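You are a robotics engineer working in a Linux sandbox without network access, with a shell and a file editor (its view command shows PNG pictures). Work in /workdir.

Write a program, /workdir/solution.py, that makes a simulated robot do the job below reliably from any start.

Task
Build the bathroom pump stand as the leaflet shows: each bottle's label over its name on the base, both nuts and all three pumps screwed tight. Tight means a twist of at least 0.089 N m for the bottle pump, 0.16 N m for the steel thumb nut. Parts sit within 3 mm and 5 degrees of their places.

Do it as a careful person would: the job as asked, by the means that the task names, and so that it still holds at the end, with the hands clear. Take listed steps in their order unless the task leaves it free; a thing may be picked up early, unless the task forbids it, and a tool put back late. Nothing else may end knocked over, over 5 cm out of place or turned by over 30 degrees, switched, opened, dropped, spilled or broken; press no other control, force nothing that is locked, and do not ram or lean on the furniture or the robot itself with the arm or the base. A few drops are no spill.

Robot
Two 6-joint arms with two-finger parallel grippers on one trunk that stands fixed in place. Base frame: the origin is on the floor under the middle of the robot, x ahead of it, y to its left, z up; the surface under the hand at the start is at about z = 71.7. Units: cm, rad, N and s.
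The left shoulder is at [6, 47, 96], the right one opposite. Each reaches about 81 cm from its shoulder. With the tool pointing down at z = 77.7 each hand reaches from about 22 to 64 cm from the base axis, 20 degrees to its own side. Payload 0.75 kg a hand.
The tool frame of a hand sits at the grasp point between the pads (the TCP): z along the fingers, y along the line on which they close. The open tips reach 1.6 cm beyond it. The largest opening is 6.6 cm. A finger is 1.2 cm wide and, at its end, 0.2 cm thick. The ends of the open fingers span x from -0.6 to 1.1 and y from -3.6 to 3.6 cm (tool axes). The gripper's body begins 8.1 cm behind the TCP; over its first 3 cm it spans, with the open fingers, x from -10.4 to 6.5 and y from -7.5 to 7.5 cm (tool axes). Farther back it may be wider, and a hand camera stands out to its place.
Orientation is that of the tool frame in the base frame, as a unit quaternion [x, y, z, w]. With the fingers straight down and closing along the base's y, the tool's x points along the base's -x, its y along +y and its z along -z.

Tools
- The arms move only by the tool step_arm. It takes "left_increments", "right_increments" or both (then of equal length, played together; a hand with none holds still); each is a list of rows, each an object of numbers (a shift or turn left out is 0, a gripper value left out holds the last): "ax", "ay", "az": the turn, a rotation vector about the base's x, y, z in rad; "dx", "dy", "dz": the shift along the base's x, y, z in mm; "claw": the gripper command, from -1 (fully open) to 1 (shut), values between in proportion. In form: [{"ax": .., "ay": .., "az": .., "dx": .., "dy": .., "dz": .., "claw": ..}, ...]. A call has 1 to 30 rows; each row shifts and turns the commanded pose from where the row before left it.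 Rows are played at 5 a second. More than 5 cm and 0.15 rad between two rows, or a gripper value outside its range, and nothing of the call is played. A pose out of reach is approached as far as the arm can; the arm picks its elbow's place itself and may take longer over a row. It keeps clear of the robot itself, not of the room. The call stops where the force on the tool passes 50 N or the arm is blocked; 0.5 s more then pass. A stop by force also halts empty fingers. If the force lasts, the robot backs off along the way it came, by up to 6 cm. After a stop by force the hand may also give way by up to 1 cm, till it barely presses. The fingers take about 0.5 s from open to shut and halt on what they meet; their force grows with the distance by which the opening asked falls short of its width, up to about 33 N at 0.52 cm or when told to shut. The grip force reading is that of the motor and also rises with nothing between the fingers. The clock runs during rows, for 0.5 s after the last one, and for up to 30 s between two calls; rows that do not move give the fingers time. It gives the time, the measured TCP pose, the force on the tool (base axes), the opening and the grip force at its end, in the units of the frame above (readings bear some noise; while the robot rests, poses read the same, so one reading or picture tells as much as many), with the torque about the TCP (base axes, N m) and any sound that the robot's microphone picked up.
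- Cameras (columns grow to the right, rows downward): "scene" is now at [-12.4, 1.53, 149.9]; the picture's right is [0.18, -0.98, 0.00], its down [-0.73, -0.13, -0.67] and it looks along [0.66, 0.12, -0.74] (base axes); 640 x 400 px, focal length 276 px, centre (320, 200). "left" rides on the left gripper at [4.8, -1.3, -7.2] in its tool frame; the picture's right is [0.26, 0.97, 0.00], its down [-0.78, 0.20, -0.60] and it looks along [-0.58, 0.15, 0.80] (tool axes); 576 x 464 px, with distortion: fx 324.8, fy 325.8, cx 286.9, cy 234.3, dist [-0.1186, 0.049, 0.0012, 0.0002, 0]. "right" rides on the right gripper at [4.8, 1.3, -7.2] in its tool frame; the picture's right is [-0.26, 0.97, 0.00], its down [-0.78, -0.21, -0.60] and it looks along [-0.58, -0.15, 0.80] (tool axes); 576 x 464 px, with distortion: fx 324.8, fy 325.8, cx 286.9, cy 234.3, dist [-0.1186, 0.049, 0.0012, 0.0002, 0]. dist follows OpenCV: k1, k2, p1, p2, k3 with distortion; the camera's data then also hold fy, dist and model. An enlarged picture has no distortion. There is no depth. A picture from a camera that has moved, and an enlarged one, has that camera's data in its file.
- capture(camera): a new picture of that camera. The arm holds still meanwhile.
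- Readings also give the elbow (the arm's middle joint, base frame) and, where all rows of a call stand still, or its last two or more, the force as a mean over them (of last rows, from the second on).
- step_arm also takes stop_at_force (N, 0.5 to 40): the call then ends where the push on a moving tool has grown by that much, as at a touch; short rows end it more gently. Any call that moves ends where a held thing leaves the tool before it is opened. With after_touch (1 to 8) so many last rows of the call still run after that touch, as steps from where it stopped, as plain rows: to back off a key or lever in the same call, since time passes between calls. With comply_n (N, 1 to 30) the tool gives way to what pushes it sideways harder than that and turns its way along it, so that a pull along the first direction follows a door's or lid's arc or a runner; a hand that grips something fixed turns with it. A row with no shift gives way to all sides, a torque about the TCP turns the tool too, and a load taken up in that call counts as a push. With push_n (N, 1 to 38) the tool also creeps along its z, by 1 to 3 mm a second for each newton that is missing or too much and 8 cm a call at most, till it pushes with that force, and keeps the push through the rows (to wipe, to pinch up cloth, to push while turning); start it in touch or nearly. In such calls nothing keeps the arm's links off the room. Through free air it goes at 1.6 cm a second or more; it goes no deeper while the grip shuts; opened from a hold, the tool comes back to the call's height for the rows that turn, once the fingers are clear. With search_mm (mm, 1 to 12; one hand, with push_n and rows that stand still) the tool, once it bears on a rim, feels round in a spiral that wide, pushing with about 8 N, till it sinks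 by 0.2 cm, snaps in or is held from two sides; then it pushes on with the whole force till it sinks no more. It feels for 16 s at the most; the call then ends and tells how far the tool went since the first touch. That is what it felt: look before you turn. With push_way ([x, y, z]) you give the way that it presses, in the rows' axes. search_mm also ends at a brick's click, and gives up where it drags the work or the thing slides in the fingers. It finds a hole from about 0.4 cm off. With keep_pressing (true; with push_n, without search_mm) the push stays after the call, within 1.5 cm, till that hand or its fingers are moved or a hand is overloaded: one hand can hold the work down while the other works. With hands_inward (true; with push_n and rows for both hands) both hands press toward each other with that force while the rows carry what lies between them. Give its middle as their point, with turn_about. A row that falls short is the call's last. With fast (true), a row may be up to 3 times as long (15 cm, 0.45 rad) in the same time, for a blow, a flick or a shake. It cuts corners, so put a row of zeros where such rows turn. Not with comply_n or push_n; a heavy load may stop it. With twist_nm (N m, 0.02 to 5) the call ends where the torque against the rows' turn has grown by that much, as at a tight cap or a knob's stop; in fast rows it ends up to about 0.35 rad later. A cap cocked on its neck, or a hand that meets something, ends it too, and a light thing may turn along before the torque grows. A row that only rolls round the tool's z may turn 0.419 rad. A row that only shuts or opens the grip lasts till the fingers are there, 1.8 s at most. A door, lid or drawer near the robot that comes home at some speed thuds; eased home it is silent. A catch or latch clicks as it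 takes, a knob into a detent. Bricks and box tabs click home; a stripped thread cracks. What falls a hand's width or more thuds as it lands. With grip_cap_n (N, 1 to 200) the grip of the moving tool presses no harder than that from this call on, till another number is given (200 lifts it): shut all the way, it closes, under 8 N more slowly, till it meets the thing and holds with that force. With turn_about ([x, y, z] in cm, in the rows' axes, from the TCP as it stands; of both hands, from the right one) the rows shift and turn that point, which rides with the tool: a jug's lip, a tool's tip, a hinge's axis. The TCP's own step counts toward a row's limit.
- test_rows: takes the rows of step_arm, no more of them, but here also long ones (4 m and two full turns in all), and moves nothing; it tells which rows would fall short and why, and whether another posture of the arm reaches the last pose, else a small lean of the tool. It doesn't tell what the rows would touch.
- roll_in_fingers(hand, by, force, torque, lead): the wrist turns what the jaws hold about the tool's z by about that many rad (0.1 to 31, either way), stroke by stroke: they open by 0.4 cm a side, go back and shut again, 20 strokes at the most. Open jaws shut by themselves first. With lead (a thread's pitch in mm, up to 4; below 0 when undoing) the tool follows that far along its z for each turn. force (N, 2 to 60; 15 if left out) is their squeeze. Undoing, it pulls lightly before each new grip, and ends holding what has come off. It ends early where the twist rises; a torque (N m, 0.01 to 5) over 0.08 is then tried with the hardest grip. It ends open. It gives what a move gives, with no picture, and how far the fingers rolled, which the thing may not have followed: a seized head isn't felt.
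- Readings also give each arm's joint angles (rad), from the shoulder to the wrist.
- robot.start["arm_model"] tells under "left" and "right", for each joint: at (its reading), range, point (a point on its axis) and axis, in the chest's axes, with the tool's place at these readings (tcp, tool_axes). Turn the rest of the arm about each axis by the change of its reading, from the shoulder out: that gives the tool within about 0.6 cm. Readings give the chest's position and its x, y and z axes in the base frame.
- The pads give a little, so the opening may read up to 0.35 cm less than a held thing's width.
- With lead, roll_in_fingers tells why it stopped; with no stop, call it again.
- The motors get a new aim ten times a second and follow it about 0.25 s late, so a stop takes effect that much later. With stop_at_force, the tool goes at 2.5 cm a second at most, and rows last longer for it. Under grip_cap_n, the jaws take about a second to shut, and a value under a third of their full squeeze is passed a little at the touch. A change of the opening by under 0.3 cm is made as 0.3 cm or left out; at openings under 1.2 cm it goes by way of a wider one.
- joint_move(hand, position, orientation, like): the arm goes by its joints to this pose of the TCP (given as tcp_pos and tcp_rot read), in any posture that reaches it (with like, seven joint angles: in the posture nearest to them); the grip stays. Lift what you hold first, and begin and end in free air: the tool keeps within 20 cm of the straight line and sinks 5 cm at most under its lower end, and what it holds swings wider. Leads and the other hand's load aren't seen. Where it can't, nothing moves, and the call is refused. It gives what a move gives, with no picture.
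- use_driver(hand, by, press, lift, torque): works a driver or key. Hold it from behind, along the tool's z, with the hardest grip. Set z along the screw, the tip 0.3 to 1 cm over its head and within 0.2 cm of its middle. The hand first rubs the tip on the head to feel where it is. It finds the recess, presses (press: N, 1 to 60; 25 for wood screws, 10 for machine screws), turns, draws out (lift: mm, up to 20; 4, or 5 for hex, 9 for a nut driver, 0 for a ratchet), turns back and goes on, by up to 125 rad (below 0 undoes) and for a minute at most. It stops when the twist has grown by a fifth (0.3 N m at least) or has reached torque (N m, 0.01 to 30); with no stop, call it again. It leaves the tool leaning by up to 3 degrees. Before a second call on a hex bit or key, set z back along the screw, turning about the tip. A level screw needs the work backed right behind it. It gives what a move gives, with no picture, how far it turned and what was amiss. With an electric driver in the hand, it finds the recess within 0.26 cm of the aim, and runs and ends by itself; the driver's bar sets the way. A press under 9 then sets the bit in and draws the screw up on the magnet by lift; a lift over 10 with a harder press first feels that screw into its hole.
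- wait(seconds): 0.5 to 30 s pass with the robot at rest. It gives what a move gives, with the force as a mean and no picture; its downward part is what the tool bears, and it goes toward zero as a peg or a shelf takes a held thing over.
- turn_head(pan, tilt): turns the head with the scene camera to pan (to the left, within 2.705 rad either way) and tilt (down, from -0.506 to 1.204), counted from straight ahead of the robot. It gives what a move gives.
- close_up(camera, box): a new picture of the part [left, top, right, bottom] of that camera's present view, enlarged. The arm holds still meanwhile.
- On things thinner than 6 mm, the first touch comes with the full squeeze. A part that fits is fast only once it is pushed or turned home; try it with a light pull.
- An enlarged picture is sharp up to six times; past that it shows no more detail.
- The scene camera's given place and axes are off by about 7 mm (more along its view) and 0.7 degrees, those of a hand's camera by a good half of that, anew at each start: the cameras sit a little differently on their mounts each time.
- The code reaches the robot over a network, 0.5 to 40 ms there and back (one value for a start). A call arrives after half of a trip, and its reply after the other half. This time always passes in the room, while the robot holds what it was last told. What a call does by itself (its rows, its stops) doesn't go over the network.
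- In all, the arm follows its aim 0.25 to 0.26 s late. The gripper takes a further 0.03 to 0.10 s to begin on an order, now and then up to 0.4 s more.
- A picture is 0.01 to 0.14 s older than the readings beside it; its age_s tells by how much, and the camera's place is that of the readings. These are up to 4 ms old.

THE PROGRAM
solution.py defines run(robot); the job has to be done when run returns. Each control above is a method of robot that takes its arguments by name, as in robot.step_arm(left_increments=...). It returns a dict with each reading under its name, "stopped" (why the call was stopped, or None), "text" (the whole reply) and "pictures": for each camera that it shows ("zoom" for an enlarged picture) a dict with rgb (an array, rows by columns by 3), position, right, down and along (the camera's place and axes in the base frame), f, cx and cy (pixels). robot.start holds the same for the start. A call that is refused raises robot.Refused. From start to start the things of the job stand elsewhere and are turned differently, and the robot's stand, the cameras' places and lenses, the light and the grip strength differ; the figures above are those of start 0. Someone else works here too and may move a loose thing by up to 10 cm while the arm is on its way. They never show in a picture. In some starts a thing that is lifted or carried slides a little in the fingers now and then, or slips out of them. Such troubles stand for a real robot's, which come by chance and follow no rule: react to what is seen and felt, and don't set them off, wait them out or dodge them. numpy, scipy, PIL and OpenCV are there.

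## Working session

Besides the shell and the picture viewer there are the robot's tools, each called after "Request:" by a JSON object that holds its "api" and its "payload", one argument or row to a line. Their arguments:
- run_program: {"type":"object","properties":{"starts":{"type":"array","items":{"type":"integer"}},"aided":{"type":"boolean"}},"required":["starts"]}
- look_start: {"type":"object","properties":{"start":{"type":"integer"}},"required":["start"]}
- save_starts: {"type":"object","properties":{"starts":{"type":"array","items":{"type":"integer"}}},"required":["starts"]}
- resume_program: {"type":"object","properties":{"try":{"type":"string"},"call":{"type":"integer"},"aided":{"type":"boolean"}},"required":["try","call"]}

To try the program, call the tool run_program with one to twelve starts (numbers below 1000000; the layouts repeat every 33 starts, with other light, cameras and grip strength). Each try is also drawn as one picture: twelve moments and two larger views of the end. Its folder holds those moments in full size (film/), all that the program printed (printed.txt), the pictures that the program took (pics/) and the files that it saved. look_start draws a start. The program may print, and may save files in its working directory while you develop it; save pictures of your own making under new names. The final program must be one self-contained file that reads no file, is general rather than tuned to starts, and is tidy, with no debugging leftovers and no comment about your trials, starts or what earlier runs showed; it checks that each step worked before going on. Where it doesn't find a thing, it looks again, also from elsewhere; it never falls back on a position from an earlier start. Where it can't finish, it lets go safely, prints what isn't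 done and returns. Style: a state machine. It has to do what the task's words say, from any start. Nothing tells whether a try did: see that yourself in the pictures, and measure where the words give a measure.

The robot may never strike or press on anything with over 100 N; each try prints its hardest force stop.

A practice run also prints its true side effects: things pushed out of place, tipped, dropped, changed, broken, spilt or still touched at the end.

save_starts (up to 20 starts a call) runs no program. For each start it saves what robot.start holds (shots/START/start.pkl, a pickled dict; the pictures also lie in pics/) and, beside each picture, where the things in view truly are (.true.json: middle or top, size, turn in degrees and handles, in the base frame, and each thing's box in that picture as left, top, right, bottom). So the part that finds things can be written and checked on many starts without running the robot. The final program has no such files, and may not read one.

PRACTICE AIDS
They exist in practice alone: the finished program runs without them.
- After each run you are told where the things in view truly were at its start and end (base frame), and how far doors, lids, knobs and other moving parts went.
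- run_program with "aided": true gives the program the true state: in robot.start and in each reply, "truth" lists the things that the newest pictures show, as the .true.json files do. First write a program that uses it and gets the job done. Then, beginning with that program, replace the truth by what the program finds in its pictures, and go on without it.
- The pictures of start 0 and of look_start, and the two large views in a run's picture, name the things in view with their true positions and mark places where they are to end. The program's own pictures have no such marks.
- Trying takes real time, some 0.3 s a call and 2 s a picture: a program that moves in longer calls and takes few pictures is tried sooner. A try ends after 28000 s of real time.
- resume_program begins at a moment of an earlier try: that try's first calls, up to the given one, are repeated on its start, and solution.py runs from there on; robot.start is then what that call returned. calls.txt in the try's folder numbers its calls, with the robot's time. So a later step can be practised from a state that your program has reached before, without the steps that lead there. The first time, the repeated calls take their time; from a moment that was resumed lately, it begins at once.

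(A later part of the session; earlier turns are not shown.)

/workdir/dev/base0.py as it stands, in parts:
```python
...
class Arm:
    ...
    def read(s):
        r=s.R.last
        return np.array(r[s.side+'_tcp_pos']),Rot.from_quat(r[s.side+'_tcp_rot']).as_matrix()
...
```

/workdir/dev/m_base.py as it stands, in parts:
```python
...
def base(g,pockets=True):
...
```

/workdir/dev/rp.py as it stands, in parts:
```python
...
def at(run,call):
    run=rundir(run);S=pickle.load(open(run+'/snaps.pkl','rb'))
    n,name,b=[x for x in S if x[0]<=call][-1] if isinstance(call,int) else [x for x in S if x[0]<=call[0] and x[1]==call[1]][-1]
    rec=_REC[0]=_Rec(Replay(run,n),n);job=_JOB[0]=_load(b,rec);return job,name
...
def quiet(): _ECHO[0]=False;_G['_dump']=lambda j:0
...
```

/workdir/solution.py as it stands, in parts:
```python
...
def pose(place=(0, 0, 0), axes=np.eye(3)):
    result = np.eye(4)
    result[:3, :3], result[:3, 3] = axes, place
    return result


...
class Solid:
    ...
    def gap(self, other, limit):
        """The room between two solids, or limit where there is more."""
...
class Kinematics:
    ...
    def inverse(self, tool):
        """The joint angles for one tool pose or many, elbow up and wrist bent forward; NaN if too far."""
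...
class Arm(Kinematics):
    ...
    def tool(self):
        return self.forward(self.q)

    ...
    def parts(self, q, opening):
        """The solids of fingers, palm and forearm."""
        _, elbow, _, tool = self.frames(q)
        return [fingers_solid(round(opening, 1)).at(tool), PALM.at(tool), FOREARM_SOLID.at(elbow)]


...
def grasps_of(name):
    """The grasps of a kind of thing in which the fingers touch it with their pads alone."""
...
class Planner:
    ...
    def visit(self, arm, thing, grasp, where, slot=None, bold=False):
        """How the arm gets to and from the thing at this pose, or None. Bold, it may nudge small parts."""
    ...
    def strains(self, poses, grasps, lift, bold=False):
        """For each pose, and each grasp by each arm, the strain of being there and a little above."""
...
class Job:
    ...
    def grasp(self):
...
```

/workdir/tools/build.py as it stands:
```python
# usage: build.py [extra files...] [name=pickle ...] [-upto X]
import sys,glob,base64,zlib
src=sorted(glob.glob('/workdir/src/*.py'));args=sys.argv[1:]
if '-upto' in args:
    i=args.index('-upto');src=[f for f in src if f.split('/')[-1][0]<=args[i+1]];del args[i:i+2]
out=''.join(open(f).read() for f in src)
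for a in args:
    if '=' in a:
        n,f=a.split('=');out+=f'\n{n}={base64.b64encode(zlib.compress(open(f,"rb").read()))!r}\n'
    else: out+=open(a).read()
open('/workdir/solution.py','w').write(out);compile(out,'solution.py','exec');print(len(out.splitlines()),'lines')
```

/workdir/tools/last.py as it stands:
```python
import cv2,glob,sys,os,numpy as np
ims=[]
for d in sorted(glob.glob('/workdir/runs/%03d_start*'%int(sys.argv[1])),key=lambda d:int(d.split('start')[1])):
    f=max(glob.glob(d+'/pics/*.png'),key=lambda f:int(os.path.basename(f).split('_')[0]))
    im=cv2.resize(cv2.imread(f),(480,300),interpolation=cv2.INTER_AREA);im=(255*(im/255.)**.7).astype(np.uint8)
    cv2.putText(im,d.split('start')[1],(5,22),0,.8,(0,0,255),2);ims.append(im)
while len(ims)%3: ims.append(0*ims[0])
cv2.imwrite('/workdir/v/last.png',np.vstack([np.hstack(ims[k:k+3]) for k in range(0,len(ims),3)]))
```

```bash
cd /workdir && sed -n 160,176p src/b_parts.py; cat > dev/r_574.py <<'E'
exec(open('/workdir/dev/rp.py').read())
quiet()
job,name=at('78.574',(127,'GRASP'))
P,W=job.planner,job.world;thing=job.thing
v=job.pick; arm=v.arm
q=arm.inverse(v.where@v.grasp.tool)
print('chosen',arm.side,(v.where@v.grasp.tool)[:3,:3].round(2).T.tolist(),[round(p.gap(W.deck,5),2) for p in arm.parts(q,v.opening)])
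grasps=grasps_of('nut'); st=P.strains([thing.pose],grasps,0.8,True)[0]
hands=list(itertools.product(P.arms,grasps))
out=[]
for k in st.argsort():
    if st[k]>50: break
    arm,g=hands[k]; tool=thing.pose@g.tool; q=arm.inverse(tool)
    gaps=[p.gap(W.deck,5) for p in arm.parts(q,3.2)]
    if min(gaps)>0.5:
        vis=P.visit(arm,thing,g,thing.pose,None,True)
        print(arm.side,round(st[k],1),'z',tool[:3,2].round(2),'x',tool[:3,0].round(2),np.round(gaps,2),'base',round(min(p.gap(W.base.solid,5) for p in arm.parts(q,3.2)),2),vis and round(vis.cost,1))
E
python3 tools/build.py dev/trace.py; python3 dev/r_574.py; cp bak/solution_final2.py solution.py
```

```text
    for s in (-1, 1):
        sections = [box_corners((x0, s * (opening / 2 + y0), z), (x1, s * (opening / 2 + y1), z))[::2]
                    for z, x0, x1, y0, y1 in FINGER]
        pieces += [np.vstack(pair) for pair in zip(sections, sections[1:])]
    return Solid.around(pieces, 0.5)


PALM = Solid.around([box_corners((-3.2, -7.5, -11.5), (3.2, 7.5, -8.1)),
                     box_corners((-10.4, -2.4, -14.5), (0, 2.4, -8.1)),
                     box_corners((3.0, -3.2, -11.0), (6.5, 3.2, -5.6)),
                     box_corners((-3.5, -3.5, -23.0), (3.5, 3.5, -11.5))], 1.0)
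FOREARM_SOLID = Solid.around([box_corners((-3.5, -3.5, -3), (3.5, 3.5, 32))], 1.5)
# The deck that carries the arms, and their feet; z counts from the shoulders' height.
DECK = Solid.around([box_corners((-25, -64, -36), (17.2, 64, -12.5))]
                    + [np.vstack([disc_corners(6, y, z, 7.5) for z in (-12.5, 4)]) for y in (-47, 47)], 2.0)
3269 lines
chosen right [[0.77, 0.0, -0.64], [-0.0, -1.0, -0.0], [-0.64, 0.0, -0.77]] [np.float64(0.28), np.float64(1.56), 5]
```

```bash
cd /workdir && sed -i 's/if min(gaps)>0.5:/if gaps[1]>1.7:/' dev/r_574.py && python3 tools/build.py dev/trace.py; python3 dev/r_574.py; cp bak/solution_final2.py solution.py; grep -n -B3 -A22 "def play" src/e_arm.py
```

```text
3269 lines
chosen right [[0.77, 0.0, -0.64], [-0.0, -1.0, -0.0], [-0.64, 0.0, -0.77]] [np.float64(0.28), np.float64(1.56), 5]
right 4.9 z [-0.71  0.19 -0.68] x [ 0.66 -0.18 -0.73] [-0.08  2.07  5.  ] base -1.33 None
left 5.0 z [-0.71 -0.19 -0.68] x [ 0.66  0.18 -0.73] [-0.08  2.08  5.  ] base 0.2 None
right 5.1 z [-0.73  0.   -0.68] x [ 0.68  0.   -0.73] [0.39 2.42 5.  ] base 0.33 None
left 5.5 z [-0.73  0.   -0.68] x [ 0.68  0.   -0.73] [0.39 2.42 5.  ] base 0.33 None
right 6.2 z [-0.71 -0.19 -0.68] x [ 0.66  0.18 -0.73] [-0.08  2.08  5.  ] base 0.2 None
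186-            self.goal, self.aim = goal, aim
187-        return rows
188-
189:    def play(self, rows, **options):
190-        for first in range(0, len(rows), 30):
191-            reply = self.rig.call("step_arm", **{self.side + "_increments": rows[first:first + 30]}, **options)
192-            if reply["stopped"] or "out of reach" in reply["text"]:
193-                self.forget_command()
194-                if reply["stopped"] or len(rows) > 1:
195-                    raise Mishap(reply["stopped"] or "out of reach")
196-
197-    def follow(self, path, free=True, fast=False, rest=1, **options):
198-        """Runs through a list of true joint angles; free tells that nothing touches the hand."""
199-        if fast:
200-            options["fast"] = True
201-        self.play(self.rows(path, fast) + [{"dx": 0.0}] * rest, **options)
202-        if free:
203-            self.take_stock()
204-
205-    def sweep(self, a, b, length=4.0, angle=0.13):
206-        """Joint angles from a (left out) to b, so close that the tool moves little between them."""
207-        tools = [self.forward(q) for q in np.linspace(a, b, 5)]
208-        changes = np.array([difference(m, n) for m, n in zip(tools, tools[1:])])
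209-        count = int(4 * max(norm(changes[:, :3], axis=1).max() / length, norm(changes[:, 3:], axis=1).max() / angle))
210-        return list(np.linspace(a, b, count + 2)[1:])
211-
```

```bash
cd /workdir; md5sum solution.py bak/solution_final*.py; python3 tools/build.py; md5sum solution.py; wc -l solution.py; grep -n -i -E "trace|pickle|truth|SNAP|open\(" solution.py | head -20; diff solution.py bak/solution_final2.py; ls runs | tail -5
```

```text
7fe3168e20eba35e2e80e5198cd89207  solution.py
10f11d4336005adf400f4932c17bb7b0  bak/solution_final1.py
7fe3168e20eba35e2e80e5198cd89207  bak/solution_final2.py
3130 lines
95bf6654f44925940a7c1ec93a7589d9  solution.py
3130 solution.py
1852:        shut = next((link for link in sorted(zip(path, path[1:]), key=min) if not is_open(*link)), None)
2773c2773
<             self.world.holder_home = shift(z=max(self.world.table - thing.solid.low[2], 0)) @ thing.pose
---
>             self.world.holder_home = thing.pose
2821d2820
<         """Lowers the load onto the table; it may touch a little earlier where a new look has found the place free."""
2823c2822
<         held, early = inv(arm.load.grasp.tool), 0.6 + 0.4 * self.tries[self.thing, self.thing.moves]
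---
>         held = inv(arm.load.grasp.tool)
2826c2825
<         if arm.press(held, shift(z=-0.1) @ where, leeway)[2, 3] > where[2, 3] + early:
---
>         if arm.press(held, shift(z=-0.1) @ where, leeway)[2, 3] > where[2, 3] + 0.6:
078_start554
078_start565
078_start574
078_start656
078_start689
```

```bash
cd /workdir; md5sum solution.py; cp solution.py bak/solution_final3.py; python3 -c "import ast;ast.parse(open('solution.py').read())" && echo ok
```

```text
95bf6654f44925940a7c1ec93a7589d9  solution.py
ok
```

Request:
{"api": "run_program", "payload": {
  "starts": [701,702,703,704,705,706,707,708,709,710,711,712]
}}

```text
start 701: the program ran to its end; ended at 1265 s after 1162 calls; force stops 0; side effects: none; picture: runs/079_start701/film.png
truly, at the start (base frame, cm): pump stand base middle [44.1, 18.6, 79.8], turned -105.0 degrees; square shampoo bottle middle [71.8, 33.3, 79.5], turned 91.0 degrees; square conditioner bottle middle [57.6, 56.0, 79.5], turned -135.0 degrees; square body wash bottle middle [58.2, 31.7, 79.5], turned 47.0 degrees; collar plate middle [52.6, -2.6, 74.7], turned -96.0 degrees; bottle pump middle [31.1, -4.0, 74.1], turned 79.0 degrees; bottle pump middle [51.4, -49.4, 74.3], turned -33.0 degrees; bottle pump middle [58.0, -18.2, 74.3], turned -40.0 degrees; steel thumb nut middle [57.1, -13.6, 73.5], turned -94.0 degrees; steel thumb nut middle [26.4, -0.8, 73.5], turned -178.0 degrees; wooden pump holder middle [48.4, -34.4, 78.2], turned -96.0 degrees; wooden plate rest middle [52.6, -2.6, 73.6], turned -96.0 degrees; pump stand leaflet middle [72.8, -4.9, 86.1], turned -96.0 degrees
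truly, at the end (base frame, cm): pump stand base middle [41.4, 18.9, 79.8], turned -112.0 degrees; square shampoo bottle middle [43.7, 24.7, 80.3], turned -113.0 degrees; square conditioner bottle middle [41.4, 18.9, 80.3], turned -113.0 degrees; square body wash bottle middle [39.1, 13.2, 80.3], turned -112.0 degrees; collar plate middle [41.4, 18.9, 85.1], turned -112.0 degrees; bottle pump middle [38.4, 13.4, 83.1], turned -110.0 degrees; bottle pump middle [40.7, 19.2, 83.1], turned -111.0 degrees; bottle pump middle [43.0, 24.9, 83.1], turned -112.0 degrees; steel thumb nut middle [37.1, 8.2, 86.1], turned -48.0 degrees; steel thumb nut middle [45.6, 29.6, 86.1], turned 58.0 degrees
The pump stand is built.

start 702: the program ran to its end; ended at 1270 s after 1156 calls; force stops 0; side effects: none; picture: runs/079_start702/film.png
truly, at the start (base frame, cm): pump stand base middle [38.3, 6.7, 78.2], turned -79.0 degrees; square shampoo bottle middle [57.1, 27.2, 78.0], turned -91.0 degrees; square conditioner bottle middle [36.3, 29.1, 78.0], turned 21.0 degrees; square body wash bottle middle [50.9, 55.5, 78.0], turned 169.0 degrees; collar plate middle [57.9, 4.6, 73.2], turned -92.0 degrees; bottle pump middle [58.3, -32.0, 72.8], turned 28.0 degrees; bottle pump middle [42.6, -19.5, 72.8], turned 39.0 degrees; bottle pump middle [47.4, -28.5, 72.8], turned -86.0 degrees; steel thumb nut middle [27.2, -33.7, 72.0], turned 63.0 degrees; steel thumb nut middle [30.4, -11.4, 72.0], turned 60.0 degrees; wooden pump holder middle [52.2, -28.0, 76.7], turned -95.0 degrees; wooden plate rest middle [57.9, 4.6, 72.1], turned -92.0 degrees
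truly, at the end (base frame, cm): pump stand base middle [37.9, 6.8, 78.2], turned -80.0 degrees; square shampoo bottle middle [36.8, 12.9, 78.8], turned -81.0 degrees; square conditioner bottle middle [37.9, 6.8, 78.8], turned -81.0 degrees; square body wash bottle middle [39.0, 0.7, 78.8], turned -81.0 degrees; collar plate middle [37.9, 6.8, 83.6], turned -80.0 degrees; bottle pump middle [38.3, 0.6, 81.5], turned -82.0 degrees; bottle pump middle [36.1, 12.8, 81.5], turned -79.0 degrees; bottle pump middle [37.2, 6.7, 81.5], turned -80.0 degrees; steel thumb nut middle [35.9, 18.1, 84.6], turned -26.0 degrees; steel thumb nut middle [39.9, -4.5, 84.6], turned -41.0 degrees
The pump stand is built.

start 703: the program ran to its end; ended at 1159 s after 1096 calls; force stops 0; side effects: none; picture: runs/079_start703/film.png
truly, at the start (base frame, cm): pump stand base middle [31.8, 14.9, 78.1], turned 77.0 degrees; square shampoo bottle middle [59.9, 5.7, 77.8], turned 73.0 degrees; square conditioner bottle middle [52.2, 43.9, 77.8], turned 12.0 degrees; square body wash bottle middle [56.9, 31.7, 77.8], turned 20.0 degrees; collar plate middle [46.8, 8.0, 73.0], turned -68.0 degrees; bottle pump middle [61.2, -34.3, 72.6], turned -12.0 degrees; bottle pump middle [34.2, -11.9, 72.6], turned -167.0 degrees; bottle pump middle [31.8, -37.2, 72.6], turned 56.0 degrees; steel thumb nut middle [44.3, -20.9, 71.8], turned 4.0 degrees; steel thumb nut middle [36.9, -23.8, 71.8], turned 34.0 degrees; wooden plate rest middle [46.8, 8.0, 71.9], turned -68.0 degrees
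truly, at the end (base frame, cm): pump stand base middle [31.6, 14.9, 78.1], turned 76.0 degrees; square shampoo bottle middle [30.1, 8.8, 78.6], turned 75.0 degrees; square conditioner bottle middle [31.6, 14.9, 78.6], turned 75.0 degrees; square body wash bottle middle [33.0, 20.9, 78.6], turned 75.0 degrees; collar plate middle [31.6, 14.8, 83.4], turned -103.0 degrees; bottle pump middle [30.8, 8.7, 81.4], turned 78.0 degrees; bottle pump middle [33.7, 20.7, 81.4], turned 74.0 degrees; bottle pump middle [32.3, 14.7, 81.4], turned 78.0 degrees; steel thumb nut middle [28.9, 3.7, 84.4], turned -141.0 degrees; steel thumb nut middle [34.3, 26.1, 84.4], turned 100.0 degrees
The pump stand is built.

start 704: the program ran to its end; ended at 1265 s after 1165 calls; force stops 0; side effects: none; picture: runs/079_start704/film.png
truly, at the start (base frame, cm): pump stand base middle [32.9, -3.2, 79.9], turned 129.0 degrees; square shampoo bottle middle [24.8, 19.2, 79.7], turned -178.0 degrees; square conditioner bottle middle [36.8, 45.9, 79.7], turned -69.0 degrees; square body wash bottle middle [23.5, 26.2, 79.7], turned 29.0 degrees; collar plate middle [48.6, 4.2, 74.8], turned -65.0 degrees; bottle pump middle [44.7, -39.0, 74.2], turned -129.0 degrees; bottle pump middle [70.2, -34.1, 74.2], turned -43.0 degrees; bottle pump middle [49.6, -12.5, 74.0], turned -81.0 degrees; steel thumb nut middle [45.1, -17.2, 73.7], turned -36.0 degrees; steel thumb nut middle [40.4, -27.3, 73.7], turned -48.0 degrees; wooden pump holder middle [60.1, -28.3, 78.4], turned -96.0 degrees; wooden plate rest middle [48.6, 4.2, 73.8], turned -65.0 degrees; pump stand leaflet middle [67.3, 19.4, 86.2], turned -76.0 degrees
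truly, at the end (base frame, cm): pump stand base middle [33.0, -3.3, 79.9], turned 129.0 degrees; square shampoo bottle middle [36.9, -8.1, 80.5], turned 128.0 degrees; square conditioner bottle middle [33.0, -3.3, 80.5], turned 128.0 degrees; square body wash bottle middle [29.1, 1.6, 80.5], turned 128.0 degrees; collar plate middle [33.1, -3.3, 85.3], turned -51.0 degrees; bottle pump middle [33.5, -2.9, 83.2], turned 129.0 degrees; bottle pump middle [37.4, -7.7, 83.2], turned 130.0 degrees; bottle pump middle [29.6, 2.0, 83.2], turned 128.0 degrees; steel thumb nut middle [40.2, -12.2, 86.2], turned 85.0 degrees; steel thumb nut middle [25.8, 5.7, 86.2], turned 55.0 degrees
grasp: the nut isn't where it was
The pump stand is built.

start 705: the program ran to its end; ended at 1185 s after 1111 calls; force stops 0; side effects: none; picture: runs/079_start705/film.png
truly, at the start (base frame, cm): pump stand base middle [37.4, 5.2, 78.6], turned -96.0 degrees; square shampoo bottle middle [53.1, 40.1, 78.4], turned -52.0 degrees; square conditioner bottle middle [24.5, 24.6, 78.4], turned 110.0 degrees; square body wash bottle middle [38.8, 33.0, 78.4], turned -154.0 degrees; collar plate middle [48.4, 1.5, 73.5], turned -96.0 degrees; bottle pump middle [33.6, -17.4, 72.9], turned 103.0 degrees; bottle pump middle [32.2, -57.3, 72.9], turned 141.0 degrees; bottle pump middle [28.6, -18.7, 73.3], turned -100.0 degrees; steel thumb nut middle [45.5, -28.5, 72.4], turned 162.0 degrees; steel thumb nut middle [36.5, -21.9, 72.4], turned 114.0 degrees; pump stand leaflet middle [63.2, -23.7, 84.9], turned -99.0 degrees; wooden pump holder middle [27.7, -44.3, 82.9], turned 91.0 degrees; wooden plate rest middle [48.4, 1.5, 72.5], turned -96.0 degrees
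truly, at the end (base frame, cm): pump stand base middle [36.7, 5.1, 78.6], turned -99.0 degrees; square shampoo bottle middle [37.7, 11.2, 79.2], turned -100.0 degrees; square conditioner bottle middle [36.7, 5.1, 79.2], turned -101.0 degrees; square body wash bottle middle [35.7, -1.0, 79.2], turned -101.0 degrees; collar plate middle [36.7, 5.0, 84.0], turned -99.0 degrees; bottle pump middle [37.0, 11.3, 81.9], turned -98.0 degrees; bottle pump middle [35.0, -0.9, 81.9], turned -101.0 degrees; bottle pump middle [36.0, 5.2, 81.9], turned -100.0 degrees; steel thumb nut middle [38.5, 16.4, 84.9], turned -72.0 degrees; steel thumb nut middle [34.8, -6.3, 84.9], turned -7.0 degrees; wooden pump holder middle [27.7, -44.3, 82.9], turned 91.0 degrees
grip: the fingers don't get to their place
The pump stand is built.

start 706: the program ran to its end; ended at 1390 s after 1096 calls; force stops 0; side effects: pumps pump2 on the floor; picture: runs/079_start706/film.png
truly, at the start (base frame, cm): pump stand base middle [32.4, 4.0, 79.3], turned -92.0 degrees; square shampoo bottle middle [45.7, 33.0, 79.1], turned -156.0 degrees; square conditioner bottle middle [30.7, 37.5, 79.1], turned -158.0 degrees; square body wash bottle middle [32.7, 29.9, 79.1], turned 113.0 degrees; collar plate middle [44.3, 4.0, 74.2], turned -80.0 degrees; bottle pump middle [50.2, -17.5, 74.7], turned 5.0 degrees; bottle pump middle [39.9, -18.3, 73.9], turned -94.0 degrees; bottle pump middle [42.5, -33.0, 74.7], turned 168.0 degrees; steel thumb nut middle [30.8, -14.8, 73.1], turned 55.0 degrees; wooden plate rest middle [44.3, 4.0, 73.2], turned -80.0 degrees; wooden pump holder middle [45.6, -21.7, 77.8], turned -80.0 degrees; pump stand leaflet middle [65.3, 2.0,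 85.7], turned -74.0 degrees
truly, at the end (base frame, cm): pump stand base middle [31.9, 4.3, 79.3], turned -102.0 degrees; square shampoo bottle middle [33.2, 10.3, 79.9], turned -103.0 degrees; square conditioner bottle middle [31.9, 4.3, 79.9], turned -103.0 degrees; square body wash bottle middle [30.6, -1.7, 79.9], turned -102.0 degrees; collar plate middle [31.9, 4.3, 84.7], turned -102.0 degrees; bottle pump middle [31.3, 4.4, 82.6], turned -102.0 degrees; bottle pump middle [32.5, 10.5, 82.6], turned -100.0 degrees; bottle pump middle [16.8, -104.3, 1.7], turned 124.0 degrees; steel thumb nut middle [34.3, 15.5, 85.6], turned 39.0 degrees; steel thumb nut middle [29.6, -7.0, 85.6], turned -50.0 degrees
examine: the pump isn't where it was thought
Not done: the pump isn't in place

start 707: the program ran to its end; ended at 1391 s after 1267 calls; force stops 0; side effects: none; picture: runs/079_start707/film.png
truly, at the start (base frame, cm): pump stand base middle [30.0, 10.4, 79.6], turned 95.0 degrees; square shampoo bottle middle [24.3, 29.8, 79.4], turned -6.0 degrees; square conditioner bottle middle [40.9, 48.0, 79.4], turned 86.0 degrees; square body wash bottle middle [42.7, 25.3, 79.4], turned -119.0 degrees; collar plate middle [43.3, 5.2, 74.5], turned -68.0 degrees; bottle pump middle [39.7, -25.1, 73.9], turned -143.0 degrees; bottle pump middle [34.9, -11.9, 74.4], turned -24.0 degrees; bottle pump middle [42.0, -18.0, 75.0], turned -175.0 degrees; steel thumb nut middle [36.7, -18.0, 73.4], turned 152.0 degrees; steel thumb nut middle [35.7, -6.5, 73.4], turned -22.0 degrees; wooden pump holder middle [44.5, -23.0, 78.1], turned -97.0 degrees; wooden plate rest middle [43.3, 5.2, 73.5], turned -68.0 degrees
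truly, at the end (base frame, cm): pump stand base middle [30.0, 10.4, 79.6], turned 96.0 degrees; square shampoo bottle middle [30.6, 4.3, 80.2], turned 95.0 degrees; square conditioner bottle middle [30.0, 10.4, 80.2], turned 94.0 degrees; square body wash bottle middle [29.4, 16.6, 80.2], turned 95.0 degrees; collar plate middle [30.1, 10.3, 85.0], turned -84.0 degrees; bottle pump middle [30.1, 16.7, 82.9], turned 97.0 degrees; bottle pump middle [31.3, 4.4, 82.9], turned 97.0 degrees; bottle pump middle [30.7, 10.5, 82.9], turned 98.0 degrees; steel thumb nut middle [28.8, 21.9, 85.9], turned -120.0 degrees; steel thumb nut middle [31.2, -1.0, 85.9], turned 68.0 degrees
carry: there is no place for the pump
carry: there is no place for the pump
carry: there is no place for the pump
release: the arm has no straight way to its aim
The pump stand is built.

start 708: the program ran to its end; ended at 1315 s after 1230 calls; force stops 0; side effects: none; picture: runs/079_start708/film.png
truly, at the start (base frame, cm): pump stand base middle [25.4, 18.8, 78.1], turned 128.0 degrees; square shampoo bottle middle [34.6, 64.2, 77.9], turned -173.0 degrees; square conditioner bottle middle [36.0, 49.3, 73.5], turned -38.0 degrees; square body wash bottle middle [43.5, 34.8, 75.6], turned -40.0 degrees; collar plate middle [42.7, 29.8, 73.0], turned -69.0 degrees; bottle pump middle [45.0, -13.3, 73.5], turned 169.0 degrees; bottle pump middle [41.7, -27.0, 72.6], turned 113.0 degrees; bottle pump middle [55.3, -24.9, 72.6], turned -45.0 degrees; steel thumb nut middle [46.8, 11.3, 71.9], turned 114.0 degrees; wooden plate rest middle [41.4, 29.9, 72.0], turned -62.0 degrees; wooden pump holder middle [49.0, -12.1, 76.6], turned -78.0 degrees; pump stand leaflet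 middle [62.2, 33.1, 84.4], turned -59.0 degrees
truly, at the end (base frame, cm): pump stand base middle [29.7, 13.5, 78.1], turned 127.0 degrees; square shampoo bottle middle [33.4, 8.5, 78.7], turned 126.0 degrees; square conditioner bottle middle [29.7, 13.5, 78.7], turned 126.0 degrees; square body wash bottle middle [25.9, 18.4, 78.7], turned 126.0 degrees; collar plate middle [29.7, 13.4, 83.5], turned -53.0 degrees; bottle pump middle [26.5, 18.8, 81.4], turned 127.0 degrees; bottle pump middle [30.2, 13.9, 81.4], turned 128.0 degrees; bottle pump middle [34.0, 9.0, 81.4], turned 127.0 degrees; steel thumb nut middle [36.6, 4.3, 84.4], turned -145.0 degrees; steel thumb nut middle [22.7, 22.6, 84.4], turned 14.0 degrees
examine: the bottle isn't where it was thought
The pump stand is built.

start 709: the program ran to its end; ended at 1287 s after 1212 calls; force stops 0; side effects: none; picture: runs/079_start709/film.png
truly, at the start (base frame, cm): pump stand base middle [25.7, 12.7, 79.2], turned -114.0 degrees; square shampoo bottle middle [23.1, 62.2, 79.0], turned -80.0 degrees; square conditioner bottle middle [34.5, 36.1, 79.0], turned -70.0 degrees; square body wash bottle middle [47.1, 57.3, 79.0], turned -17.0 degrees; collar plate middle [49.7, 18.0, 74.1], turned -81.0 degrees; bottle pump middle [34.3, -23.0, 73.8], turned 52.0 degrees; bottle pump middle [60.1, -14.2, 73.8], turned -153.0 degrees; bottle pump middle [35.1, -11.9, 73.8], turned 179.0 degrees; steel thumb nut middle [61.2, -21.7, 73.0], turned -140.0 degrees; steel thumb nut middle [36.2, -39.8, 73.0], turned -71.0 degrees; wooden pump holder middle [52.0, -17.2, 77.7], turned -78.0 degrees; wooden plate rest middle [49.7, 18.0, 73.1], turned -81.0 degrees; pump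 stand leaflet middle [69.9, 18.7, 85.6], turned -82.0 degrees
truly, at the end (base frame, cm): pump stand base middle [26.0, 16.7, 79.2], turned -116.0 degrees; square shampoo bottle middle [28.7, 22.2, 79.8], turned -117.0 degrees; square conditioner bottle middle [26.0, 16.7, 79.8], turned -117.0 degrees; square body wash bottle middle [23.3, 11.1, 79.8], turned -117.0 degrees; collar plate middle [26.0, 16.6, 84.6], turned -116.0 degrees; bottle pump middle [25.3, 16.9, 82.5], turned -109.0 degrees; bottle pump middle [22.6, 11.4, 82.5], turned -112.0 degrees; bottle pump middle [28.0, 22.3, 82.5], turned -97.0 degrees; steel thumb nut middle [31.0, 27.0, 85.5], turned 97.0 degrees; steel thumb nut middle [20.9, 6.3, 85.5], turned 165.0 degrees
examine: the pump isn't where it was thought
The pump stand is built.

start 710: the program ran to its end; ended at 1393 s after 1236 calls; force stops 0; side effects: none; picture: runs/079_start710/film.png
truly, at the start (base frame, cm): pump stand base middle [41.1, 8.7, 78.1], turned -79.0 degrees; square shampoo bottle middle [48.8, 28.4, 77.9], turned 119.0 degrees; square conditioner bottle middle [34.2, 33.6, 77.9], turned 29.0 degrees; square body wash bottle middle [48.3, 41.5, 77.9], turned 167.0 degrees; collar plate middle [54.4, 11.2, 73.0], turned -79.0 degrees; bottle pump middle [38.7, -12.7, 72.7], turned 1.0 degrees; bottle pump middle [58.4, -26.3, 73.5], turned -98.0 degrees; bottle pump middle [47.8, 3.7, 72.7], turned 163.0 degrees; steel thumb nut middle [27.9, 5.4, 71.9], turned -24.0 degrees; steel thumb nut middle [70.2, -29.8, 71.9], turned -113.0 degrees; wooden pump holder middle [51.5, -24.7, 76.6], turned -74.0 degrees; wooden plate rest middle [54.4, 11.2, 72.0], turned -79.0 degrees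; pump stand leaflet middle [69.2, 18.0, 84.5], turned -80.0 degrees
truly, at the end (base frame, cm): pump stand base middle [40.1, 8.9, 78.1], turned -83.0 degrees; square shampoo bottle middle [39.4, 15.0, 78.7], turned -84.0 degrees; square conditioner bottle middle [40.1, 8.9, 78.7], turned -84.0 degrees; square body wash bottle middle [40.9, 2.7, 78.7], turned -84.0 degrees; collar plate middle [40.1, 8.8, 83.5], turned 97.0 degrees; bottle pump middle [39.5, 8.8, 81.4], turned -82.0 degrees; bottle pump middle [40.3, 2.6, 81.4], turned -82.0 degrees; bottle pump middle [38.7, 14.9, 81.4], turned -81.0 degrees; steel thumb nut middle [38.7, 20.3, 84.4], turned -115.0 degrees; steel thumb nut middle [41.6, -2.5, 84.4], turned -61.0 degrees
carry: stopped in row 4 (left hand): the held thing left the tool; the commanded pose is now the measured one
The pump stand is built.

start 711: the program ran to its end; ended at 1333 s after 1191 calls; force stops 0; side effects: none; picture: runs/079_start711/film.png
truly, at the start (base frame, cm): pump stand base middle [36.6, -9.4, 78.2], turned -101.0 degrees; square shampoo bottle middle [25.9, 15.5, 78.0], turned -89.0 degrees; square conditioner bottle middle [53.0, 43.3, 78.0], turned 126.0 degrees; square body wash bottle middle [51.9, 26.5, 78.0], turned 104.0 degrees; collar plate middle [49.8, 7.2, 73.1], turned -96.0 degrees; bottle pump middle [62.3, -18.5, 73.6], turned -40.0 degrees; bottle pump middle [48.0, -41.2, 72.8], turned -150.0 degrees; bottle pump middle [69.3, -21.0, 72.4], turned 33.0 degrees; steel thumb nut middle [37.2, -37.5, 72.0], turned -149.0 degrees; wooden plate rest middle [49.8, 7.2, 72.1], turned -96.0 degrees; pump stand leaflet middle [71.6, 8.0, 84.6], turned -74.0 degrees
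truly, at the end (base frame, cm): pump stand base middle [36.6, -9.4, 78.2], turned -101.0 degrees; square shampoo bottle middle [37.8, -3.2, 78.8], turned -102.0 degrees; square conditioner bottle middle [36.6, -9.3, 78.8], turned -102.0 degrees; square body wash bottle middle [35.4, -15.4, 78.8], turned -102.0 degrees; collar plate middle [36.6, -9.5, 83.6], turned -101.0 degrees; bottle pump middle [34.7, -15.3, 81.5], turned -101.0 degrees; bottle pump middle [35.9, -9.2, 81.5], turned -101.0 degrees; bottle pump middle [37.1, -3.1, 81.5], turned -100.0 degrees; steel thumb nut middle [38.8, 1.9, 84.5], turned -152.0 degrees; steel thumb nut middle [34.4, -20.6, 84.5], turned 102.0 degrees
The pump stand is built.

start 712: the program ran to its end; ended at 1175 s after 1108 calls; force stops 0; side effects: none; picture: runs/079_start712/film.png
truly, at the start (base frame, cm): pump stand base middle [35.5, 21.1, 78.8], turned -104.0 degrees; square shampoo bottle middle [48.3, 23.4, 78.6], turned 103.0 degrees; square conditioner bottle middle [49.8, 37.8, 78.6], turned 98.0 degrees; square body wash bottle middle [47.5, 46.7, 78.6], turned 92.0 degrees; collar plate middle [48.8, -1.3, 73.7], turned -83.0 degrees; bottle pump middle [59.0, -25.9, 73.3], turned 79.0 degrees; bottle pump middle [27.4, -2.1, 73.3], turned 145.0 degrees; bottle pump middle [35.2, -13.9, 73.3], turned 13.0 degrees; steel thumb nut middle [32.9, -20.8, 72.6], turned 47.0 degrees; steel thumb nut middle [28.7, -6.5, 72.6], turned -164.0 degrees; wooden plate rest middle [48.8, -1.3, 72.7], turned -83.0 degrees; wooden pump holder middle [53.2, -34.8, 83.1], turned 99.0 degrees; pump stand leaflet middle [68.5, 1.3, 85.1], turned -81.0 degrees
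truly, at the end (base frame, cm): pump stand base middle [34.1, 21.3, 78.8], turned -107.0 degrees; square shampoo bottle middle [35.9, 27.2, 79.4], turned -108.0 degrees; square conditioner bottle middle [34.1, 21.3, 79.4], turned -109.0 degrees; square body wash bottle middle [32.3, 15.4, 79.4], turned -108.0 degrees; collar plate middle [34.2, 21.3, 84.2], turned -107.0 degrees; bottle pump middle [33.4, 21.5, 82.1], turned -107.0 degrees; bottle pump middle [35.3, 27.4, 82.1], turned -106.0 degrees; bottle pump middle [31.6, 15.6, 82.1], turned -108.0 degrees; steel thumb nut middle [37.5, 32.3, 85.1], turned -68.0 degrees; steel thumb nut middle [30.7, 10.3, 85.1], turned 79.0 degrees
The pump stand is built.
```

```bash
cd /workdir; python3 tools/last.py 079; ls runs/079_start706; cat runs/079_start706/printed.txt
```

```text
calls.txt
film
film.png
pics
printed.txt
solution.py
examine: the pump isn't where it was thought
Not done: the pump isn't in place
```

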